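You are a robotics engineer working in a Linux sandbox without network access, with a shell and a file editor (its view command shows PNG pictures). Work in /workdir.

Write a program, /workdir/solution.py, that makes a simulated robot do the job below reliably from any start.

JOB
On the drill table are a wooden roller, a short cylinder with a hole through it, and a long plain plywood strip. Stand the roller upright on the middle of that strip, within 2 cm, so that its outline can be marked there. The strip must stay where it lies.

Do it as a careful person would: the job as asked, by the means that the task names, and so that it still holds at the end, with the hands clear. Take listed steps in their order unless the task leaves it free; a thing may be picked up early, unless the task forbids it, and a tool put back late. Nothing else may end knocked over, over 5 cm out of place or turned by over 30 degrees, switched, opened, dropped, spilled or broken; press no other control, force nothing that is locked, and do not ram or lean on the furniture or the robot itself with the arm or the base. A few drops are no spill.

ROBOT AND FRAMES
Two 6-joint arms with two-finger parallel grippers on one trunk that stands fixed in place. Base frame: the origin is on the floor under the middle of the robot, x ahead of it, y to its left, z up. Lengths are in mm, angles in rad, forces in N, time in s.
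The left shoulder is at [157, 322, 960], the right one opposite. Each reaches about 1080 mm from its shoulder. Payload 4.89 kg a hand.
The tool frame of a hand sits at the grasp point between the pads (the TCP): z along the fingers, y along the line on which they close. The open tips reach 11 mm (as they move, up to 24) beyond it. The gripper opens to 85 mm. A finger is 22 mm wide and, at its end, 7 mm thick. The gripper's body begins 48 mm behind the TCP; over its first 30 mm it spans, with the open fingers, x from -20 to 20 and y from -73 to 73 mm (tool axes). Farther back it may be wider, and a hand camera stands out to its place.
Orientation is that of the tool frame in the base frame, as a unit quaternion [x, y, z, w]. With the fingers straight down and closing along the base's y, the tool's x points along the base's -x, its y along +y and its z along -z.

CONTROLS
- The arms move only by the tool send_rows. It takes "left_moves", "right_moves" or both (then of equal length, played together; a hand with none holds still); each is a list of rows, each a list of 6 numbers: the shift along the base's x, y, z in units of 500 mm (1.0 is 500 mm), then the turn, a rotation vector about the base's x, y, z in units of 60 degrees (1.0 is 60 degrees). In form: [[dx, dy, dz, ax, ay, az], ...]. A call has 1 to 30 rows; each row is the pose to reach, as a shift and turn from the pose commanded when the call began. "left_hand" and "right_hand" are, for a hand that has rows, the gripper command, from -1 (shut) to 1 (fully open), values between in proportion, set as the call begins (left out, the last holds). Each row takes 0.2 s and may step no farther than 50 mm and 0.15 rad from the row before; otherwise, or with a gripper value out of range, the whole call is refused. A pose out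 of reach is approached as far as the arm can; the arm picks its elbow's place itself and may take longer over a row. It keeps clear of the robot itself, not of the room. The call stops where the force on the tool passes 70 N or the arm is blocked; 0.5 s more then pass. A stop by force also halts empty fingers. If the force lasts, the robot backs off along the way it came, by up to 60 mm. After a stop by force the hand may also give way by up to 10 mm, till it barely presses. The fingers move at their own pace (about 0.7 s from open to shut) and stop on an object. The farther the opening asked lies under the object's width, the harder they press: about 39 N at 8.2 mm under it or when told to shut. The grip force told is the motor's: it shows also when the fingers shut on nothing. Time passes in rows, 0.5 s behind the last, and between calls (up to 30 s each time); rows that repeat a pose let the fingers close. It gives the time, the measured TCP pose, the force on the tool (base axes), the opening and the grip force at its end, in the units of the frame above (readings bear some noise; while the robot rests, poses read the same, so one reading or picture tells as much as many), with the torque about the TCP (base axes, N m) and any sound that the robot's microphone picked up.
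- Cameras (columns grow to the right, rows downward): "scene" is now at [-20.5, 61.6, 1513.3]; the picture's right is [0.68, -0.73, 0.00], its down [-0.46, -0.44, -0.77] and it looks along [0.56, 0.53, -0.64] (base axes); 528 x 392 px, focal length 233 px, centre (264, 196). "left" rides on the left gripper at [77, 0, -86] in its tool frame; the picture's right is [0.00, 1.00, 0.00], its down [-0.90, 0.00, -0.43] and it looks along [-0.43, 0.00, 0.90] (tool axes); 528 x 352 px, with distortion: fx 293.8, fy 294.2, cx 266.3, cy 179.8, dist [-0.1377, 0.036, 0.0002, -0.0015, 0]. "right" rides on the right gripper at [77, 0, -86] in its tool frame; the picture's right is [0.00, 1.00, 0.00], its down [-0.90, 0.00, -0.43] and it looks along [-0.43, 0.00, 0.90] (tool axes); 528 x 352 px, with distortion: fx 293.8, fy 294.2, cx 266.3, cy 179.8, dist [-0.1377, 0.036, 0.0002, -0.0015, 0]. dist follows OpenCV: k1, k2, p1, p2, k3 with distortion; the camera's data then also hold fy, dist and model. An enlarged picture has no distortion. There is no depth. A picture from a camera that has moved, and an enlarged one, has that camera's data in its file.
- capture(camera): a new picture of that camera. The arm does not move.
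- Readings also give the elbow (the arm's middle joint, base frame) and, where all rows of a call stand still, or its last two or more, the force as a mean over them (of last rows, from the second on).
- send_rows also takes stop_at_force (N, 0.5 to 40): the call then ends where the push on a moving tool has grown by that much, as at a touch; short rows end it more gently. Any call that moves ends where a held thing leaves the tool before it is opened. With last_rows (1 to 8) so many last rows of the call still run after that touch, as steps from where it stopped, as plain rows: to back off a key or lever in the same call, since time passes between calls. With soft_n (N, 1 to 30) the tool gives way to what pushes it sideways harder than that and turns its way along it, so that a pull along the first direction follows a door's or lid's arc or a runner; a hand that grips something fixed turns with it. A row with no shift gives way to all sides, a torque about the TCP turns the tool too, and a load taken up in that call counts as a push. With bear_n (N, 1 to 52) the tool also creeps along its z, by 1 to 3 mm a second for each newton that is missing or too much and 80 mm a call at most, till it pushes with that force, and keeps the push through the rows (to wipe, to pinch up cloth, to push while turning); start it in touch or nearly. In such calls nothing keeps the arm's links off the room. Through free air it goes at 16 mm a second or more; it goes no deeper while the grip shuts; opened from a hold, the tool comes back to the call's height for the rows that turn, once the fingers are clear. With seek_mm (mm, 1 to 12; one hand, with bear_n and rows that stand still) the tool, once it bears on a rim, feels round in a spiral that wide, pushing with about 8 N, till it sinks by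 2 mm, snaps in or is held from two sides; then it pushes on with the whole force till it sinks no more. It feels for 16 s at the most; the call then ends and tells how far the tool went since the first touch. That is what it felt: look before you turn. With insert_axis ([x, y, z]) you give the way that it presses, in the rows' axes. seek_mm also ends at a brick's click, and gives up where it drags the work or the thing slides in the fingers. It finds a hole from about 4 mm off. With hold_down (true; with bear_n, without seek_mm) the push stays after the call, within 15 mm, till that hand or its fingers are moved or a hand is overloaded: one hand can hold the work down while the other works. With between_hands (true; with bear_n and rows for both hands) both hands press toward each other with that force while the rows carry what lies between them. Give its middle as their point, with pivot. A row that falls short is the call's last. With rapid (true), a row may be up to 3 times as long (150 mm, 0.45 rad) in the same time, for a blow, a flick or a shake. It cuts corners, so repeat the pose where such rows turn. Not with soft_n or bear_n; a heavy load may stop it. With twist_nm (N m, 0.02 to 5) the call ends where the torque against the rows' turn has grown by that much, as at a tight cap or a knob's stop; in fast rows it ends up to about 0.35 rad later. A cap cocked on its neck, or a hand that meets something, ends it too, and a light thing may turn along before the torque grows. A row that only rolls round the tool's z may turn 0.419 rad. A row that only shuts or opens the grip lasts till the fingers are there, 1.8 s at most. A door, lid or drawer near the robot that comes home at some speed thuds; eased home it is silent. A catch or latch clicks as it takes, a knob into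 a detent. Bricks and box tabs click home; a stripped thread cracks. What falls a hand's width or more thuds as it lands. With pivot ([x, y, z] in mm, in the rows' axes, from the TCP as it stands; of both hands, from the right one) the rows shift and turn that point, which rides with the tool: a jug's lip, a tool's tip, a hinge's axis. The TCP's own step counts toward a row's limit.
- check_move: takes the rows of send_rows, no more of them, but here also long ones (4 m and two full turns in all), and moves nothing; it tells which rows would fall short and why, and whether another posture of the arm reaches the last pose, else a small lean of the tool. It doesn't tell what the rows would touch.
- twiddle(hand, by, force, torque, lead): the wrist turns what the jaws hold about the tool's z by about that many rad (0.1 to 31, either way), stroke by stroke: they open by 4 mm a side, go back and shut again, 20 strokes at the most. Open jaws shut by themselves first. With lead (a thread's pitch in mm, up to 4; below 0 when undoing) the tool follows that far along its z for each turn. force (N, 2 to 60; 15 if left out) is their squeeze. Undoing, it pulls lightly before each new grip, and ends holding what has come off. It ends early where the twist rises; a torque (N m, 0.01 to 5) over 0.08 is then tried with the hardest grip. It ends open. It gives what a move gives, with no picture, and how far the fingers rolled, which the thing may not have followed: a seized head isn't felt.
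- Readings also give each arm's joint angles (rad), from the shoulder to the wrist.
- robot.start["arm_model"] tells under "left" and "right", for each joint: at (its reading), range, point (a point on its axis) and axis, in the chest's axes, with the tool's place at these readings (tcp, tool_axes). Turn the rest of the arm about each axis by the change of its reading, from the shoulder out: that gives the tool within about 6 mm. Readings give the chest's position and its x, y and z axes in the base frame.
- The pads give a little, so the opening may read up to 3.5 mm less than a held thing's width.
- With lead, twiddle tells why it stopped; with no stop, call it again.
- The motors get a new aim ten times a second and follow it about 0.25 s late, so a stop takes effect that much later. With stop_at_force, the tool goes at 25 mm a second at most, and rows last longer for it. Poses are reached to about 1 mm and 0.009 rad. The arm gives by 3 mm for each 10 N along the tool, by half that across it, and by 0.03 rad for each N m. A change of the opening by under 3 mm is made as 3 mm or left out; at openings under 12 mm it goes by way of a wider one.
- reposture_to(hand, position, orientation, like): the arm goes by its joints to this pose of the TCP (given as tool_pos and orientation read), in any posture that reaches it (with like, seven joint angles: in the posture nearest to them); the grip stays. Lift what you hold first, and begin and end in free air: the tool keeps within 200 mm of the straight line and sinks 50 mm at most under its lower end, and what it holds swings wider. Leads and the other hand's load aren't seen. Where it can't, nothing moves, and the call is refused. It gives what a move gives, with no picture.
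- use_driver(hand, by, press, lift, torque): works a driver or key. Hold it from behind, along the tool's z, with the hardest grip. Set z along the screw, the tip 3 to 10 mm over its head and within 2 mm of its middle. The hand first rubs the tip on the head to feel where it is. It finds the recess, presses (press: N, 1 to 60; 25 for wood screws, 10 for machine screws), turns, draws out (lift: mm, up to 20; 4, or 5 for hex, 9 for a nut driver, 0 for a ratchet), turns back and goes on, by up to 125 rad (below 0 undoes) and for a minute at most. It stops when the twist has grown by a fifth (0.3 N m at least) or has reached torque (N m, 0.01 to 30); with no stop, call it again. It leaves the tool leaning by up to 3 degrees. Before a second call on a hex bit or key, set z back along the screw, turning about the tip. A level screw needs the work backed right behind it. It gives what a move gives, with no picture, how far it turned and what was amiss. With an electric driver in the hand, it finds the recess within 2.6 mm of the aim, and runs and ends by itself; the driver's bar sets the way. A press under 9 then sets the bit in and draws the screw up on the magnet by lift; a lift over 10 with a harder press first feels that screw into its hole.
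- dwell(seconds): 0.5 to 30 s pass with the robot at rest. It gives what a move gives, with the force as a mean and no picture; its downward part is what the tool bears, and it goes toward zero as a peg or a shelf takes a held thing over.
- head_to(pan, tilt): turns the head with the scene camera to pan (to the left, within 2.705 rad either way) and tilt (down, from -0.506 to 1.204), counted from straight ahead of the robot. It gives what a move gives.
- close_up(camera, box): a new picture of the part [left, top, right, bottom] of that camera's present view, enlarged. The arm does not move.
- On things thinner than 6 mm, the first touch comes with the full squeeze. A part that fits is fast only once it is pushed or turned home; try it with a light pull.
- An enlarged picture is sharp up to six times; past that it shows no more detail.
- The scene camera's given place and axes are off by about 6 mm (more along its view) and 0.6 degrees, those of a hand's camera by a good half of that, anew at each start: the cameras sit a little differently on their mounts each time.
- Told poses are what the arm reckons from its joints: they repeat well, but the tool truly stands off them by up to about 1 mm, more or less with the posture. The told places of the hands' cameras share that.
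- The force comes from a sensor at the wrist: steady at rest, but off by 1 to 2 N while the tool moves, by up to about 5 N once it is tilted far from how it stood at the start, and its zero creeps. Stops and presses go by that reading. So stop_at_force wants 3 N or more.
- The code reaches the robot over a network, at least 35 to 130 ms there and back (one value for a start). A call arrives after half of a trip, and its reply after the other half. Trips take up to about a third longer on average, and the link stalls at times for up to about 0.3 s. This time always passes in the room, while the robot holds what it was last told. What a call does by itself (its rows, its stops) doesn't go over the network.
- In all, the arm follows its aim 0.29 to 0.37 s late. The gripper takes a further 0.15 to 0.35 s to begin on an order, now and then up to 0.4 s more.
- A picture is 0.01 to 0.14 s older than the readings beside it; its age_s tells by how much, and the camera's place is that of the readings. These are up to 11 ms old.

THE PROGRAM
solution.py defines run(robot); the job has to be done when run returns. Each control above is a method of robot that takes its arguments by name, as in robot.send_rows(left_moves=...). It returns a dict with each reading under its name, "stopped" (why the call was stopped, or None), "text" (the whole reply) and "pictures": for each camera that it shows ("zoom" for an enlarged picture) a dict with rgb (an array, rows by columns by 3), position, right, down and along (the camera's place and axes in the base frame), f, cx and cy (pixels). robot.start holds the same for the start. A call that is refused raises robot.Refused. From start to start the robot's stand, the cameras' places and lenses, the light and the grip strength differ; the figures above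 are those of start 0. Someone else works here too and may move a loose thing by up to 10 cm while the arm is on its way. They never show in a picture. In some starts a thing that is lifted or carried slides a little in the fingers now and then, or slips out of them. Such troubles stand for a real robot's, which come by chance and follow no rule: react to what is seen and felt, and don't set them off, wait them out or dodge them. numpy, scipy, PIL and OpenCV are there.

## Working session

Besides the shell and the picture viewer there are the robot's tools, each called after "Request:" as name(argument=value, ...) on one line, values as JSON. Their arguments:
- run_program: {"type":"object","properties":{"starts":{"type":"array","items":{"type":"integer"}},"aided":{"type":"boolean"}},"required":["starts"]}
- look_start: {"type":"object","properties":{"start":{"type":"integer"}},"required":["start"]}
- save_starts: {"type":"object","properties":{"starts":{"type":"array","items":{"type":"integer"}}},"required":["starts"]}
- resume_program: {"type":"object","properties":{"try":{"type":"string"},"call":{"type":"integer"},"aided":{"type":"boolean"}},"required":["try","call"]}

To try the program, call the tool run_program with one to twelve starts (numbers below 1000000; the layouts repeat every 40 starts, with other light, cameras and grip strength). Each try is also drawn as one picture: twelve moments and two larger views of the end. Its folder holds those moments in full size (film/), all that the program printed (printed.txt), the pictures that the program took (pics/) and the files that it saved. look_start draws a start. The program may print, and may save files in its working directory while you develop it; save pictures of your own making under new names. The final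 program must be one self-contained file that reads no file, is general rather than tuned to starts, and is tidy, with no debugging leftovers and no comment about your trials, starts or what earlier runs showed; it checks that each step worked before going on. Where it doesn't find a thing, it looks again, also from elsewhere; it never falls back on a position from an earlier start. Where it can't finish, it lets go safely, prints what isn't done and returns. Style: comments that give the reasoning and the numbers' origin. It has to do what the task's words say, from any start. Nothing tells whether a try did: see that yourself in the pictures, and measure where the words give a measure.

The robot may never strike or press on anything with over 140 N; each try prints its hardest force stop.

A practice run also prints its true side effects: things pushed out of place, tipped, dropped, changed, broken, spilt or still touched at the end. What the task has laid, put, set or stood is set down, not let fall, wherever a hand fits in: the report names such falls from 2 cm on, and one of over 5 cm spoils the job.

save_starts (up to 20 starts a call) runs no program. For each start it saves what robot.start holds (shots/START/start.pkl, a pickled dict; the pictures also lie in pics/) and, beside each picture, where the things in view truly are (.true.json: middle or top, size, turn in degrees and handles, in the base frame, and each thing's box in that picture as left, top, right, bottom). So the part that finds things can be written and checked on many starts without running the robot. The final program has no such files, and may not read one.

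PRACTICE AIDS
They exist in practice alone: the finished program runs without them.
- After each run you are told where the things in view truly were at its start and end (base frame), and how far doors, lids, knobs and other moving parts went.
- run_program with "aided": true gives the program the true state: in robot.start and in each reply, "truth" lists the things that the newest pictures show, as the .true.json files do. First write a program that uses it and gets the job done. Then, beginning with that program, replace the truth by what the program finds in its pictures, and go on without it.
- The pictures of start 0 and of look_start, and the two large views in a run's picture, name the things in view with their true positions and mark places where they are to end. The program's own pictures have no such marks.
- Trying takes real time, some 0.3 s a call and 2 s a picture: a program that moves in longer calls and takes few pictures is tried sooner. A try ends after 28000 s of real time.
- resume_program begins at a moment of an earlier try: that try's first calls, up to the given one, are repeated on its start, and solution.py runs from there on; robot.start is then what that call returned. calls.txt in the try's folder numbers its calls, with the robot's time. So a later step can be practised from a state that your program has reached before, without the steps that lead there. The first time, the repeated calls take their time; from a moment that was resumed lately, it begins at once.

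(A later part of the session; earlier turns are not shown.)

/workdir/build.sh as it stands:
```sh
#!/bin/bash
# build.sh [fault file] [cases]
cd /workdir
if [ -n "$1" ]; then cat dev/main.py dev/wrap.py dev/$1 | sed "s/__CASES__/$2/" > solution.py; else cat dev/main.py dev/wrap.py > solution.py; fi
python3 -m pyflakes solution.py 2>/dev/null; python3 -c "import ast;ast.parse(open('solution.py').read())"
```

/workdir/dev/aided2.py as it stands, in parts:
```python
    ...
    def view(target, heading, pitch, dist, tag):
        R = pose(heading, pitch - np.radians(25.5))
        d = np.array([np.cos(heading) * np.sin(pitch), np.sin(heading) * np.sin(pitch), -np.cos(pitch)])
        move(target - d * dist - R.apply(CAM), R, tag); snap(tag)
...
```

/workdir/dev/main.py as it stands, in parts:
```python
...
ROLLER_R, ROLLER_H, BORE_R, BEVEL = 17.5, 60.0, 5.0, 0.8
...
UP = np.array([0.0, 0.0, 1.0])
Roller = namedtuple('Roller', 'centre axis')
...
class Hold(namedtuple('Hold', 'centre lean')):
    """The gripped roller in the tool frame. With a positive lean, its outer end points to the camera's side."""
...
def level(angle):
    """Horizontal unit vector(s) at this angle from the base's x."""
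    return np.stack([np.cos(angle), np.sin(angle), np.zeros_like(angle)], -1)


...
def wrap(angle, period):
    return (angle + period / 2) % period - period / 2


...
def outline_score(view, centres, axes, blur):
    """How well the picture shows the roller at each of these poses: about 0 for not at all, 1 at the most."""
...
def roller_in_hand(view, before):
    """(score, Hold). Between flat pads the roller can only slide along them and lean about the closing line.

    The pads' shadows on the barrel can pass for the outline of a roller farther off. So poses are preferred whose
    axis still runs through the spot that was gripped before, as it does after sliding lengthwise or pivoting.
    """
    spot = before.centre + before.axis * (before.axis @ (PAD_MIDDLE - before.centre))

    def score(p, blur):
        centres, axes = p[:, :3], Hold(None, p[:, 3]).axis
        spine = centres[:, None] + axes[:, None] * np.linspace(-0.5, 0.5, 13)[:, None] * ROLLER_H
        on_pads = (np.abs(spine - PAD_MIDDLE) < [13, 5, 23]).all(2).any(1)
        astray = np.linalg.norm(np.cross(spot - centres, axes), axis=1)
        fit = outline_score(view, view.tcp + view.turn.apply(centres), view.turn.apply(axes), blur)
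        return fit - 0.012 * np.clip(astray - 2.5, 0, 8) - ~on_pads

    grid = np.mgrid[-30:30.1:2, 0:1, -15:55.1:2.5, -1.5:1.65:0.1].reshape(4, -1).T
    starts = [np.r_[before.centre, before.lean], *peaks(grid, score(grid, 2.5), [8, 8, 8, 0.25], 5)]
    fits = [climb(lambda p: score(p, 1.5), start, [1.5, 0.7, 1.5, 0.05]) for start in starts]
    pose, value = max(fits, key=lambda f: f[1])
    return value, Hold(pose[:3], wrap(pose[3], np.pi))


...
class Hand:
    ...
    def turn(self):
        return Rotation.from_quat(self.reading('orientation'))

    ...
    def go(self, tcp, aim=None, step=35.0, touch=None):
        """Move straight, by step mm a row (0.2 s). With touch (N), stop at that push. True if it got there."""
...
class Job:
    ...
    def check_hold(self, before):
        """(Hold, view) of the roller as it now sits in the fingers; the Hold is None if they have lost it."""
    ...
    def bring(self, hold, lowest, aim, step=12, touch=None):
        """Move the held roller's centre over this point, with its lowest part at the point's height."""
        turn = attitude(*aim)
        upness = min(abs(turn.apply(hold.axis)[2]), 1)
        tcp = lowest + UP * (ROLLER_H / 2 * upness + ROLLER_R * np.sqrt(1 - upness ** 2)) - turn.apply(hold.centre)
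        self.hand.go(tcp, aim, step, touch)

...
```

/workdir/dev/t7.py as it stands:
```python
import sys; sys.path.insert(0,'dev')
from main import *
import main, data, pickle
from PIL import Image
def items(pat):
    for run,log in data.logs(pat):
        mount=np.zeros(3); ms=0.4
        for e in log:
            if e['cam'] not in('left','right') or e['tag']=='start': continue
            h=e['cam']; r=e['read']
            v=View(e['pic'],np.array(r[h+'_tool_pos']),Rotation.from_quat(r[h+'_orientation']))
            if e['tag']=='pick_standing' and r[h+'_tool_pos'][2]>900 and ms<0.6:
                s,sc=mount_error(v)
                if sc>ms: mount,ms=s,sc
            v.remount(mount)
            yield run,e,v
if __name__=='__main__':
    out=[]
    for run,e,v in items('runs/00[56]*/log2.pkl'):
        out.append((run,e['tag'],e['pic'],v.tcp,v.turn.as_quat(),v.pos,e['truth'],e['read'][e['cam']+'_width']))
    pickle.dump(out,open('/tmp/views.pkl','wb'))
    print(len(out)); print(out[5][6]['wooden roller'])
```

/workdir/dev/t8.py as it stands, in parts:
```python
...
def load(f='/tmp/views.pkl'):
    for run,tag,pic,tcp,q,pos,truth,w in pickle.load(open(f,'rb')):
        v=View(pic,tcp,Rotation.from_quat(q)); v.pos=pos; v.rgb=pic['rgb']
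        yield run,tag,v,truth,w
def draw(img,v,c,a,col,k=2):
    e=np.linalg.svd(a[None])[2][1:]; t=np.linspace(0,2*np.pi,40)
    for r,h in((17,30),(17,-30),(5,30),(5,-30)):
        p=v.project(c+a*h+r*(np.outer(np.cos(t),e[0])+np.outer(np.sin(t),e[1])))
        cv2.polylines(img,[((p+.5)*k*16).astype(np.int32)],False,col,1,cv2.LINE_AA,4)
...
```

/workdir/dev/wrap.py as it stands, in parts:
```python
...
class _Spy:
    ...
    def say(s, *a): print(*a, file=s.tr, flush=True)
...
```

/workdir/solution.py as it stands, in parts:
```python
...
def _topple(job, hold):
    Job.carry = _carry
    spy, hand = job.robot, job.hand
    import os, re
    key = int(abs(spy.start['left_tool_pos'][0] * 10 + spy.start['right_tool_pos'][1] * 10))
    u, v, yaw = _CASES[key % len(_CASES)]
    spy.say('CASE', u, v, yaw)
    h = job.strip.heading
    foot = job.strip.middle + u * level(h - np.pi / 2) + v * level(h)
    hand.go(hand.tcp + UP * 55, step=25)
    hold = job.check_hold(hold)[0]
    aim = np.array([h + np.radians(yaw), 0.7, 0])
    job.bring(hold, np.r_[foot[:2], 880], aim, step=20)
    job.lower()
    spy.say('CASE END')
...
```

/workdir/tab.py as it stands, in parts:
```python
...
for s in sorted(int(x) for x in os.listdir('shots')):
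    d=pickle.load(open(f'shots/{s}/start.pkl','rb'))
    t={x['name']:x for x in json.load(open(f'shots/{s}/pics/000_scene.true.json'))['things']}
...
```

```bash
cd /workdir; cat > tr.sh <<'EOF'
#!/bin/bash
# compact trace: tr.sh runs/xxx [from-pattern]
sed -n "/${2:-pick_standing}/,\$p" $1/trace.txt | grep -v -e measure_strip -e mount_error -e 'stereo' -e draw_back -e strip_offset -e rise_to | sed -e 's/stopped in row \([0-9]*\) ([a-z]* hand): the force on the tool changed by as much as was asked[^[]*/TOUCH\1 /' -e 's/\.0\([],]\)/\1/g' -e 's/\.\([] ]\)/\1/g' -e 's/  */ /g' -e 's/roller_in_hand/rih/' -e 's/standing_roller/sr/' -e 's/Hold(centre=//' -e 's/Roller(centre=//' -e 's/ F \[[^]]*\]//' -e 's/pick_standing/ps/' -e 's/pick_lying/pl/' | cut -c1-170
EOF
for s in 2 16; do echo == $s; ./tr.sh runs/007_start$s CASE; done; for s in 0 3; do ./tr.sh runs/007_start$s CASE | grep -e CASE -e lying -e ' sr' -e 'let_go'; done
```

```text
== 2
CASE 0 -60 -50
_topple 23.0 [ 736 -268 912] w 33.9 | ro [735, -268, 910] 0 in [1 0 2]
 rih (0.54,([0.71,0.05,4.48]),lean=0.00))
_topple/bring 27.1 [ 830 -201 918] w 33.9 | ro [830, -202, 916] 41 in [ 0 -0 2]
_topple/lower 32.8 [ 830 -201 889] w 33.9 | ro [830, -202, 887] 40 in [ 0 -1 2]
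_topple/lower 35.8 TOUCH12 [ 830 -201 879] w 32.5 | ro [831, -203, 878] 42 in [-2 -0 2]
CASE END
let_go/grip 37.3 [ 830 -201 879] w 85.0 | ro [826, -193, 859] 90 in [19 0 10]
 sr (0.18,([970.28,-349.02,865.62]))
 sr (0.16,([623.04,-392.44,921.63]))
 lying_roller (0.63,([825.94,-192.75,857.9]),axis=([-0.47,0.88,0.01])))
pl 48.9 [ 826 -193 948] w 85.0 | ro [826, -193, 859] 90 in 
pl 50.2 [ 826 -194 912] w 85.0 | ro [826, -193, 859] 90 in [26 0 46]
pl/grip 51.9 [ 826 -194 911] w 51.1 | ro [826, -193, 859] 90 in [26 0 46]
pl 53.0 [ 822 -185 903] w 51.1 | ro [826, -193, 859] 90 in [13 -1 43]
pl 57.4 [ 822 -185 869] w 51.1 | ro [826, -193, 859] 90 in [-3 -1 13]
pl/close_on/grip 58.8 [ 822 -185 869] w 32.5 | ro [826, -193, 859] 90 in [-3 -1 13]
carry/leg/bring 60.1 [ 822 -185 901] w 32.5 | ro [826, -193, 892] 90 in [-4 -0 12]
 rih (0.55,([-1.31,1.03,19.02]),lean=-0.95))
carry/leg/bring 61.5 [ 822 -184 909] w 32.5 | ro [827, -192, 900] 90 in [-4 0 12]
 rih (0.57,([-0.86,0.96,22.98]),lean=-0.86))
carry/leg/bring 64.4 [ 815 -196 914] w 32.5 | ro [824, -198, 905] 90 in [-4 0 12]
 rih (0.53,([1.93,0.,23.56]),lean=-0.77))
carry/leg/bring 65.9 [ 816 -200 919] w 32.5 | ro [825, -202, 910] 90 in [-4 -0 12]
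 rih (0.59,([4.3,-0.59,19.41]),lean=-0.78))
carry/leg/bring 72.1 [ 807 -199 913] w 32.5 | ro [813, -199, 902] 27 in [-4 0 12]
carry/leg/bring 73.7 [ 805 -199 912] w 32.5 | ro [812, -201, 901] 17 in [-3 0 13]
 rih (0.68,([5.17,-0.07,18.3]),lean=-0.78))
carry/leg/bring 77.7 [ 874 -212 911] w 32.5 | ro [880, -214, 900] 16 in [-3 1 12]
 rih (0.65,([1.86,0.54,17.56]),lean=-0.90))
carry/set_down/bring 79.2 [ 878 -212 910] w 32.5 | ro [886, -214, 899] 10 in [-3 -0 13]
carry/set_down/lower 82.0 TOUCH12 [ 878 -213 900] w 32.5 | ro [886, -215, 890] 10 in [-3 0 13]
 rih (0.67,([1.09,0.07,15.35]),lean=-0.96))
let_go/grip 84.1 [ 878 -213 900] w 84.7 | ro [881, -214, 888] 0 in [-8 0 10]
 sr (0.65,([883.64,-213.86,881.86]))
== 16
CASE 30 -150 88
_topple 22.7 [ 770 -304 913] w 34.0 | ro [771, -304, 910] 0 in [-1 0 3]
 rih (0.53,([-0.46,-0.52,4.34]),lean=0.00))
_topple/bring 27.8 [ 771 -248 917] w 34.0 | ro [771, -245, 916] 40 in [-1 0 2]
_topple/lower 33.5 [ 771 -247 887] w 34.0 | ro [771, -245, 886] 40 in [-1 1 3]
_topple/lower 39.4 TOUCH25 [ 771 -247 860] w 34.0 | ro [771, -245, 859] 40 in [-1 0 2]
CASE END
let_go/grip 41.3 [ 771 -247 860] w 85.1 | ro [775, -268, 841] 90 in [27 -9 2]
 sr (0.16,([1038.4,-402.64,826.08]))
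 sr (0.16,([672.75,-202.23,843.83]))
 lying_roller (0.65,([774.59,-265.28,846.4]),axis=([0.27,0.96,-0.07])))
pl 55.5 [ 775 -265 937] w 85.1 | ro [775, -268, 841] 90 in 
pl 56.9 [ 775 -270 894] w 85.1 | ro [775, -268, 841] 90 in [27 -0 45]
pl/grip 58.6 [ 775 -270 894] w 51.1 | ro [775, -268, 841] 90 in [27 -0 45]
pl 59.8 [ 778 -260 886] w 51.1 | ro [775, -268, 841] 90 in [15 -1 44]
pl 63.0 TOUCH13 [ 777 -260 866] w 51.1 | ro [775, -268, 841] 90 in [ 5 -0 26]
pl/move_clear/grip 65.9 [ 777 -260 909] w 85.1 | ro [775, -268, 841] 90 in [25 0 64]
pl/move_clear 70.2 [ 774 -270 910] w 85.1 | ro [775, -268, 841] 90 in [-0 2 69]
pl/move_clear 74.3 [ 774 -270 860] w 85.1 | ro [775, -268, 841] 90 in [-0 2 19]
pl/move_clear/grip 76.5 [ 774 -270 860] w 59.9 | ro [774, -269, 841] 90 in [ 0 1 19]
pl/move_clear/lay_down 82.3 [ 860 -235 900] w 59.9 | ro [860, -234, 881] 90 in [ 1 1 19]
pl/move_clear/lay_down/lower 87.3 TOUCH22 [ 861 -235 878] w 59.9 | ro [860, -234, 859] 90 in [ 1 0 19]
let_go/grip 88.6 [ 861 -235 878] w 85.1 | ro [860, -234, 859] 90 in [ 1 0 19]
 sr (0.36,([1018.78,-576.15,813.8]))
 sr (0.35,([987.53,-246.32,942.24]))
 lying_roller (0.68,([858.89,-232.21,862.61]),axis=([0.28,0.96,-0.02])))
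pl 100.6 [ 860 -233 953] w 85.1 | ro [860, -234, 859] 90 in 
pl 102.0 [ 859 -234 912] w 85.1 | ro [860, -234, 859] 90 in [25 -1 47]
pl/grip 103.8 [ 859 -234 912] w 51.1 | ro [860, -234, 859] 90 in [25 -1 46]
pl 104.9 [ 856 -244 904] w 51.1 | ro [860, -234, 859] 90 in [13 -1 44]
pl 109.2 [ 857 -244 869] w 51.1 | ro [860, -234, 859] 90 in [-4 -0 14]
pl/close_on/grip 110.7 [ 857 -244 869] w 32.4 | ro [859, -234, 859] 90 in [-4 1 14]
carry/leg/bring 112.2 [ 856 -243 906] w 32.4 | ro [858, -234, 896] 90 in [-4 0 13]
 rih (0.65,([-2.31,1.22,13.71]),lean=-1.08))
carry/leg/bring 116.1 [ 851 -234 905] w 32.4 | ro [860, -236, 895] 90 in [-4 0 13]
 rih (0.55,([-1.03,-0.67,11.82]),lean=-1.06))
carry/leg/bring 117.6 [ 852 -232 903] w 32.4 | ro [861, -233, 892] 90 in [-3 0 14]
 rih (0.54,([-0.96,-0.24,11.68]),lean=-1.06))
carry/leg/bring 123.9 [ 849 -231 910] w 32.4 | ro [859, -231, 900] 30 in [-4 -0 14]
carry/leg/bring 125.8 [ 849 -232 913] w 32.4 | ro [859, -234, 904] 1 in [-3 0 13]
 rih (0.67,([-3.07,1.3,10.88]),lean=-1.04))
carry/leg/bring 129.8 [ 914 -244 914] w 32.4 | ro [924, -246, 904] 1 in [-3 0 13]
 rih (0.66,([-2.89,1.41,10.72]),lean=-1.04))
carry/set_down/bring 131.3 [ 917 -246 914] w 32.4 | ro [927, -247, 904] 1 in [-3 -1 14]
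carry/set_down/lower 135.2 TOUCH17 [ 917 -246 898] w 32.4 | ro [927, -247, 888] 1 in [-4 -0 14]
 rih (0.64,([-3.21,1.09,10.98]),lean=-1.04))
let_go/grip 137.3 [ 917 -246 898] w 85.1 | ro [926, -247, 888] 0 in [-4 -0 13]
 sr (0.67,([929.27,-245.89,881.74]))
CASE 20 -60 70
CASE END
let_go/grip 43.6 [693 423 878] w 85.2 | ro [692, 406, 859] 90 in [25 5 4]
 sr (0.18,([829.96,299.13,908.15]))
 sr (0.14,([665.97,165.85,923.23]))
 lying_roller (0.62,([691.09,406.12,857.65]),axis=([-0.13,0.99,0.01])))
let_go/grip 93.0 [721 470 898] w 85.2 | ro [728, 475, 888] 0 in [-5 -0 12]
 sr (0.66,([729.49,476.74,882.53]))
CASE 10 -50 0
CASE END
let_go/grip 42.0 [692 435 881] w 84.7 | ro [681, 428, 859] 90 in [24 0 8]
 sr (0.20,([933.14,449.06,813.85]))
 sr (0.18,([662.72,414.22,819.41]))
 lying_roller (0.67,([681.88,427.02,856.53]),axis=([0.84,0.54,-0])))
let_go/grip 88.8 [728 469 898] w 85.2 | ro [735, 475, 888] 0 in [-4 -1 13]
 sr (0.69,([735.82,472.96,885.3]))
```

View /workdir/runs/007_start16/film.png

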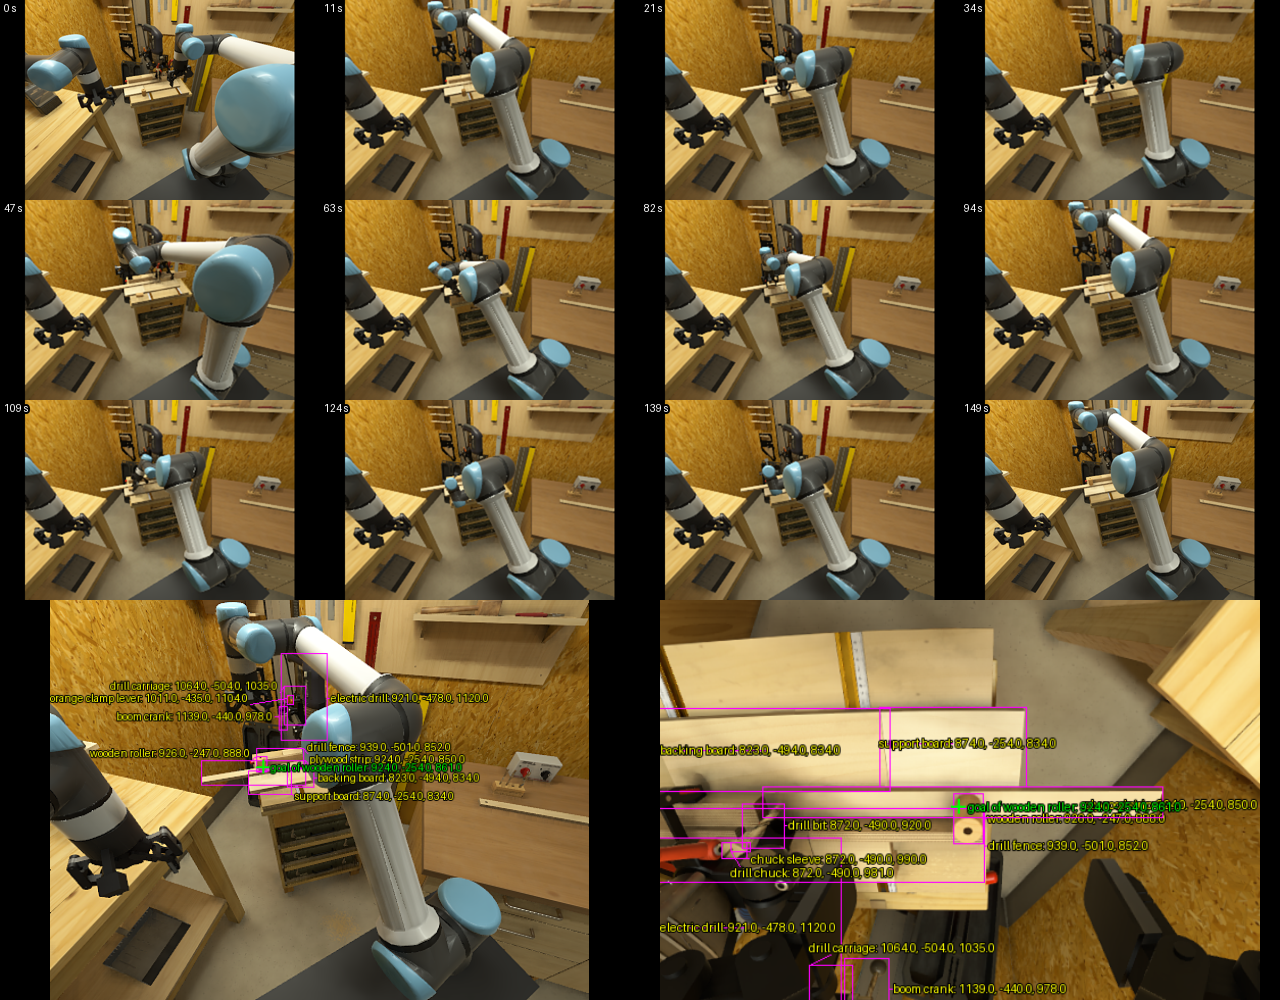

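```bash
cd /workdir; cat > dev/t9.py <<'EOF'
import sys; sys.path.insert(0,'dev')
from t7 import *
from t8 import draw
ims=[]
for run,e,v in items('runs/007_start2/log2.pkl'):
    if 'check_hold' in e['tag'] and 'carry' in e['tag'] or e['tag']=='pick_lying':
        c=np.array(e['truth']['wooden roller']['centre']); ct=v.turn.inv().apply(c-v.tcp)
        img=np.ascontiguousarray(e['pic']['rgb']).copy()
        if 'carry' in e['tag']: draw(img,v,c,v.turn.apply([np.sin(-1.07),0,np.cos(1.07)]),(0,255,0),1)
        ims.append(img[60:,110:420])
ims=ims[:10]+[np.zeros_like(ims[0])]*(10-len(ims))
Image.fromarray(np.vstack([np.hstack(ims[:5]),np.hstack(ims[5:10])])).save('/tmp/a.png')
EOF
python3 dev/t9.py
```

```text
(no output)
```

View /tmp/a.png

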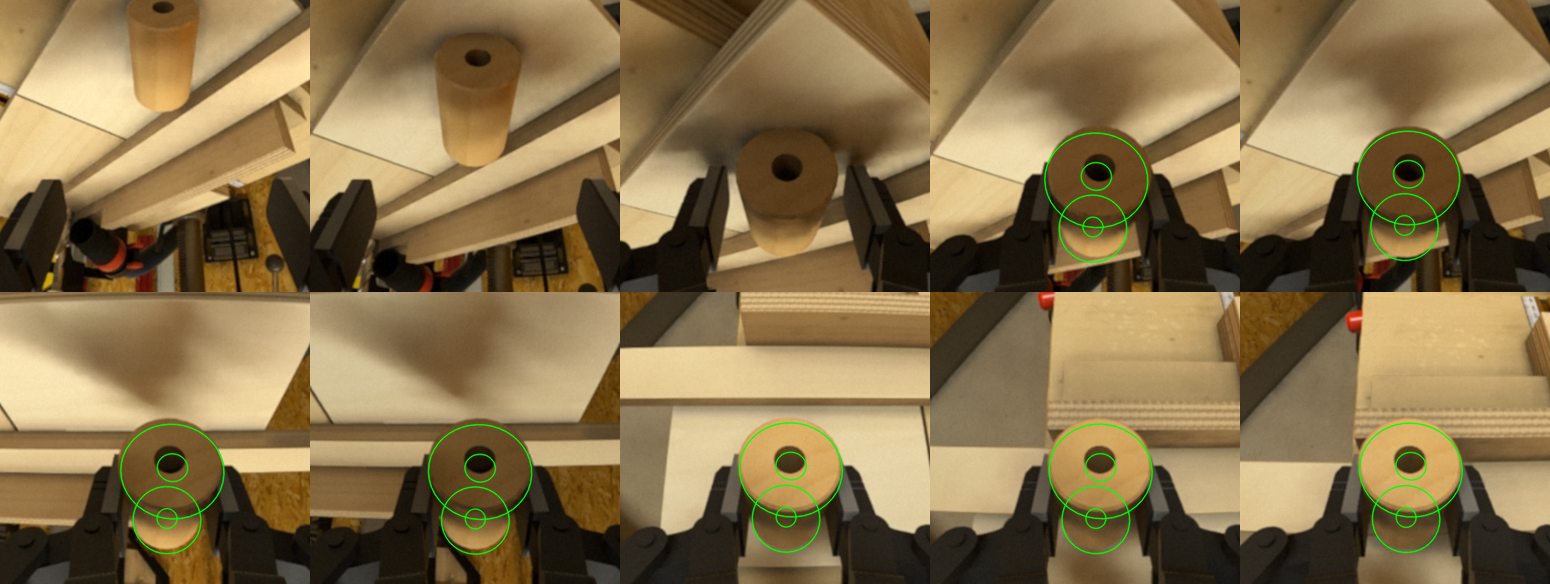

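```bash
cd /workdir; python3 - <<'EOF'
s=open('dev/main.py').read()
def rep(a,b):
    global s
    assert s.count(a)==1,(s.count(a),a)
    s=s.replace(a,b)
rep('''    The pads' shadows on the barrel can pass for the outline of a roller farther off. So poses are preferred whose
    axis still runs through the spot that was gripped before, as it does after sliding lengthwise or pivoting.
''','''    From one side its range and lean are unsure, and the pads' shadows can pass for its outline. So the pose it had
    before is preferred, and next those whose axis still runs through the gripped spot, as after sliding lengthwise
    or pivoting. Each preference is worth 0.1 at the most, while a pose that is 3 mm out of date loses about 0.3.
''')
rep('''        fit = outline_score(view, view.tcp + view.turn.apply(centres), view.turn.apply(axes), blur)
        return fit - 0.012 * np.clip(astray - 2.5, 0, 8) - ~on_pads
''','''        change = np.linalg.norm(centres - before.centre, axis=1) + ROLLER_H / 2 * np.abs(p[:, 3] - before.lean)
        fit = outline_score(view, view.tcp + view.turn.apply(centres), view.turn.apply(axes), blur)
        return fit - np.clip([0.012 * (astray - 2), 0.02 * (change - 1.5)], 0, 0.1).sum(0) - ~on_pads
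''')
open('dev/main.py','w').write(s)
EOF
cat > dev/t10.py <<'EOF'
import sys; sys.path.insert(0,'dev')
from t7 import *
import os
rng=np.random.default_rng(1)
pat=sys.argv[1]
cache='/tmp/hold_%s.pkl'%abs(hash(pat)%1000) if 0 else '/tmp/hold_'+''.join(c for c in pat if c.isalnum())+'.pkl'
if not os.path.exists(cache):
    out=[(run,e['tag'],e['pic'],v.tcp,v.turn.as_quat(),v.pos,e['truth'],e['read'][e['cam']+'_width']) for run,e,v in items(pat) if 'hold' in e['tag'] or e['tag'].startswith('pick')]
    pickle.dump(out,open(cache,'wb'))
from t8 import load
last=None; worst={}
for run,tag,v,truth,w in load(cache):
    t=truth['wooden roller']; c=np.array(t['centre']); ct=v.turn.inv().apply(c-v.tcp)
    if tag.startswith('pick'):
        lean=-1.07 if 'lying' in tag else 0.0
        before=Hold(ct*[1,0,1]+rng.normal(0,1.2,3)*[1,0,1]+[0,0,1],lean+rng.normal(0,.02)); l0=lean; continue
    if w<20: continue
    s,h=roller_in_hand(v,before); before=h
    err=h.centre-ct
    worst.setdefault(run,[]).append((np.linalg.norm(err),abs(h.lean-l0),s))
    if np.linalg.norm(err)>4.5 or abs(h.lean-l0)>0.09: print(run,tag,'true',ct.round(1),'err',err.round(1),'lean %.2f score %.2f'%(h.lean,s))
for r,a in worst.items():
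    a=np.array(a); print(r,len(a),'%.1f %.2f min score %.2f'%(a[:,0].max(),a[:,1].max(),a[:,2].min()),end=' | ')
EOF
time python3 dev/t10.py 'runs/00[567]*/log2.pkl'
```

```text
007_start3 carry/leg/check_hold true [-3.9 -0.8 13.4] err [ 3.4  1.3 -2.7] lean -1.06 score 0.68
005_start14 5 4.2 0.01 min score 0.52 | 005_start15 5 2.9 0.02 min score 0.51 | 005_start16 5 2.7 0.01 min score 0.53 | 005_start17 5 4.2 0.03 min score 0.47 | 006_start20 7 2.0 0.02 min score 0.52 | 006_start21 7 3.1 0.02 min score 0.46 | 006_start22 5 2.0 0.00 min score 0.60 | 006_start23 7 2.6 0.07 min score 0.48 | 006_start24 5 2.9 0.01 min score 0.54 | 006_start25 5 2.8 0.03 min score 0.53 | 006_start26 9 2.1 0.02 min score 0.43 | 006_start27 5 4.0 0.04 min score 0.48 | 006_start28 5 2.9 0.01 min score 0.48 | 006_start29 5 2.3 0.01 min score 0.51 | 006_start30 5 3.4 0.03 min score 0.55 | 006_start31 5 2.3 0.01 min score 0.61 | 007_start0 8 3.7 0.02 min score 0.53 | 007_start16 7 3.0 0.02 min score 0.52 | 007_start2 8 3.8 0.02 min score 0.51 | 007_start3 8 4.6 0.02 min score 0.56 | 
real	1m9.076s
user	1m7.103s
sys	0m1.625s
```

```bash
cd /workdir; cat > dev/faults.py <<'EOF'

# ======== practice-only: faults of my own making, to exercise the recovery
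_CASES = __CASES__
def _case(spy): return _CASES.get(int(abs(spy.start['left_tool_pos'][0] * 10 + spy.start['right_tool_pos'][1] * 10)), ('none',))
_carry = Job.carry
def _misplace(job, hold):
    Job.carry = _carry
    spy, hand = job.robot, job.hand
    case = _case(spy)
    spy.say('CASE', *case)
    if case[0] != 'put': return _carry(job, hold)
    _, u, v, yaw, tilt = case
    h = job.strip.heading
    foot = job.strip.middle + u * level(h - np.pi / 2) + v * level(h)
    hand.go(hand.tcp + UP * 55, step=25)
    hold = job.check_hold(hold)[0]
    if not hold: return
    job.bring(hold, np.r_[foot[:2], 880], np.array([h + np.radians(yaw), tilt, 0]), step=20)
    hand.go(hand.tcp - UP * 70, step=2.5, touch=4); hand.resting = True
    spy.say('CASE END')
Job.carry = _misplace
_count = [0]
def _fault(s, tag, kw):
    case = _case(s)
    if not tag.startswith('_misplace/carry/leg') or case[0] not in ('slip', 'sink', 'drop'): return
    _count[0] += 1
    if _count[0] != case[1]: return
    key, rows = s.hand + '_moves', np.array(kw[s.hand + '_moves'])
    s.say('CASE FAULT')
    if case[0] == 'sink':       # lower the hand so that the foot catches on an edge
        s.r.send_rows(**{key: [[0, 0, -case[2] / 500 * k / 3, 0, 0, 0] for k in (1, 2, 3)]})
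        return
    n = max(1, min(len(rows) - 1, int(len(rows) * case[2])))
    s.r.send_rows(**{key: rows[:n].tolist()})
    if case[0] == 'drop':       # fingers open while the move goes on
        kw[s.hand + '_hand'] = 0.1
    else:
        s.r.send_rows(**{key: [[0.] * 6], s.hand + '_hand': -0.08})
        kw[s.hand + '_hand'] = -1
    kw[key] = (rows[n:] - rows[n - 1]).tolist()
EOF
cat > build.py <<'EOF'
import sys,pickle,ast
src=open('dev/main.py').read()+open('dev/wrap.py').read()
if len(sys.argv)>1:
    cases={}
    for s,c in eval(sys.argv[1]).items():
        d=pickle.load(open(f'shots/{s}/start.pkl','rb'))
        cases[int(abs(d['left_tool_pos'][0]*10+d['right_tool_pos'][1]*10))]=c
    src+=open('dev/faults.py').read().replace('__CASES__',repr(cases))
ast.parse(src); open('solution.py','w').write(src)
EOF
rm build.sh; python3 build.py "{0:('sink',2,38),1:('slip',2,0.25),2:('drop',4,0.55),4:('slip',4,0.55),5:('put',40,-112,0,0.7),6:('put',20,-38,85,0.7),7:('put',45,0,88,0.7),8:('put',140,-170,-60,0.7)}"
```

```text
(no output)
```

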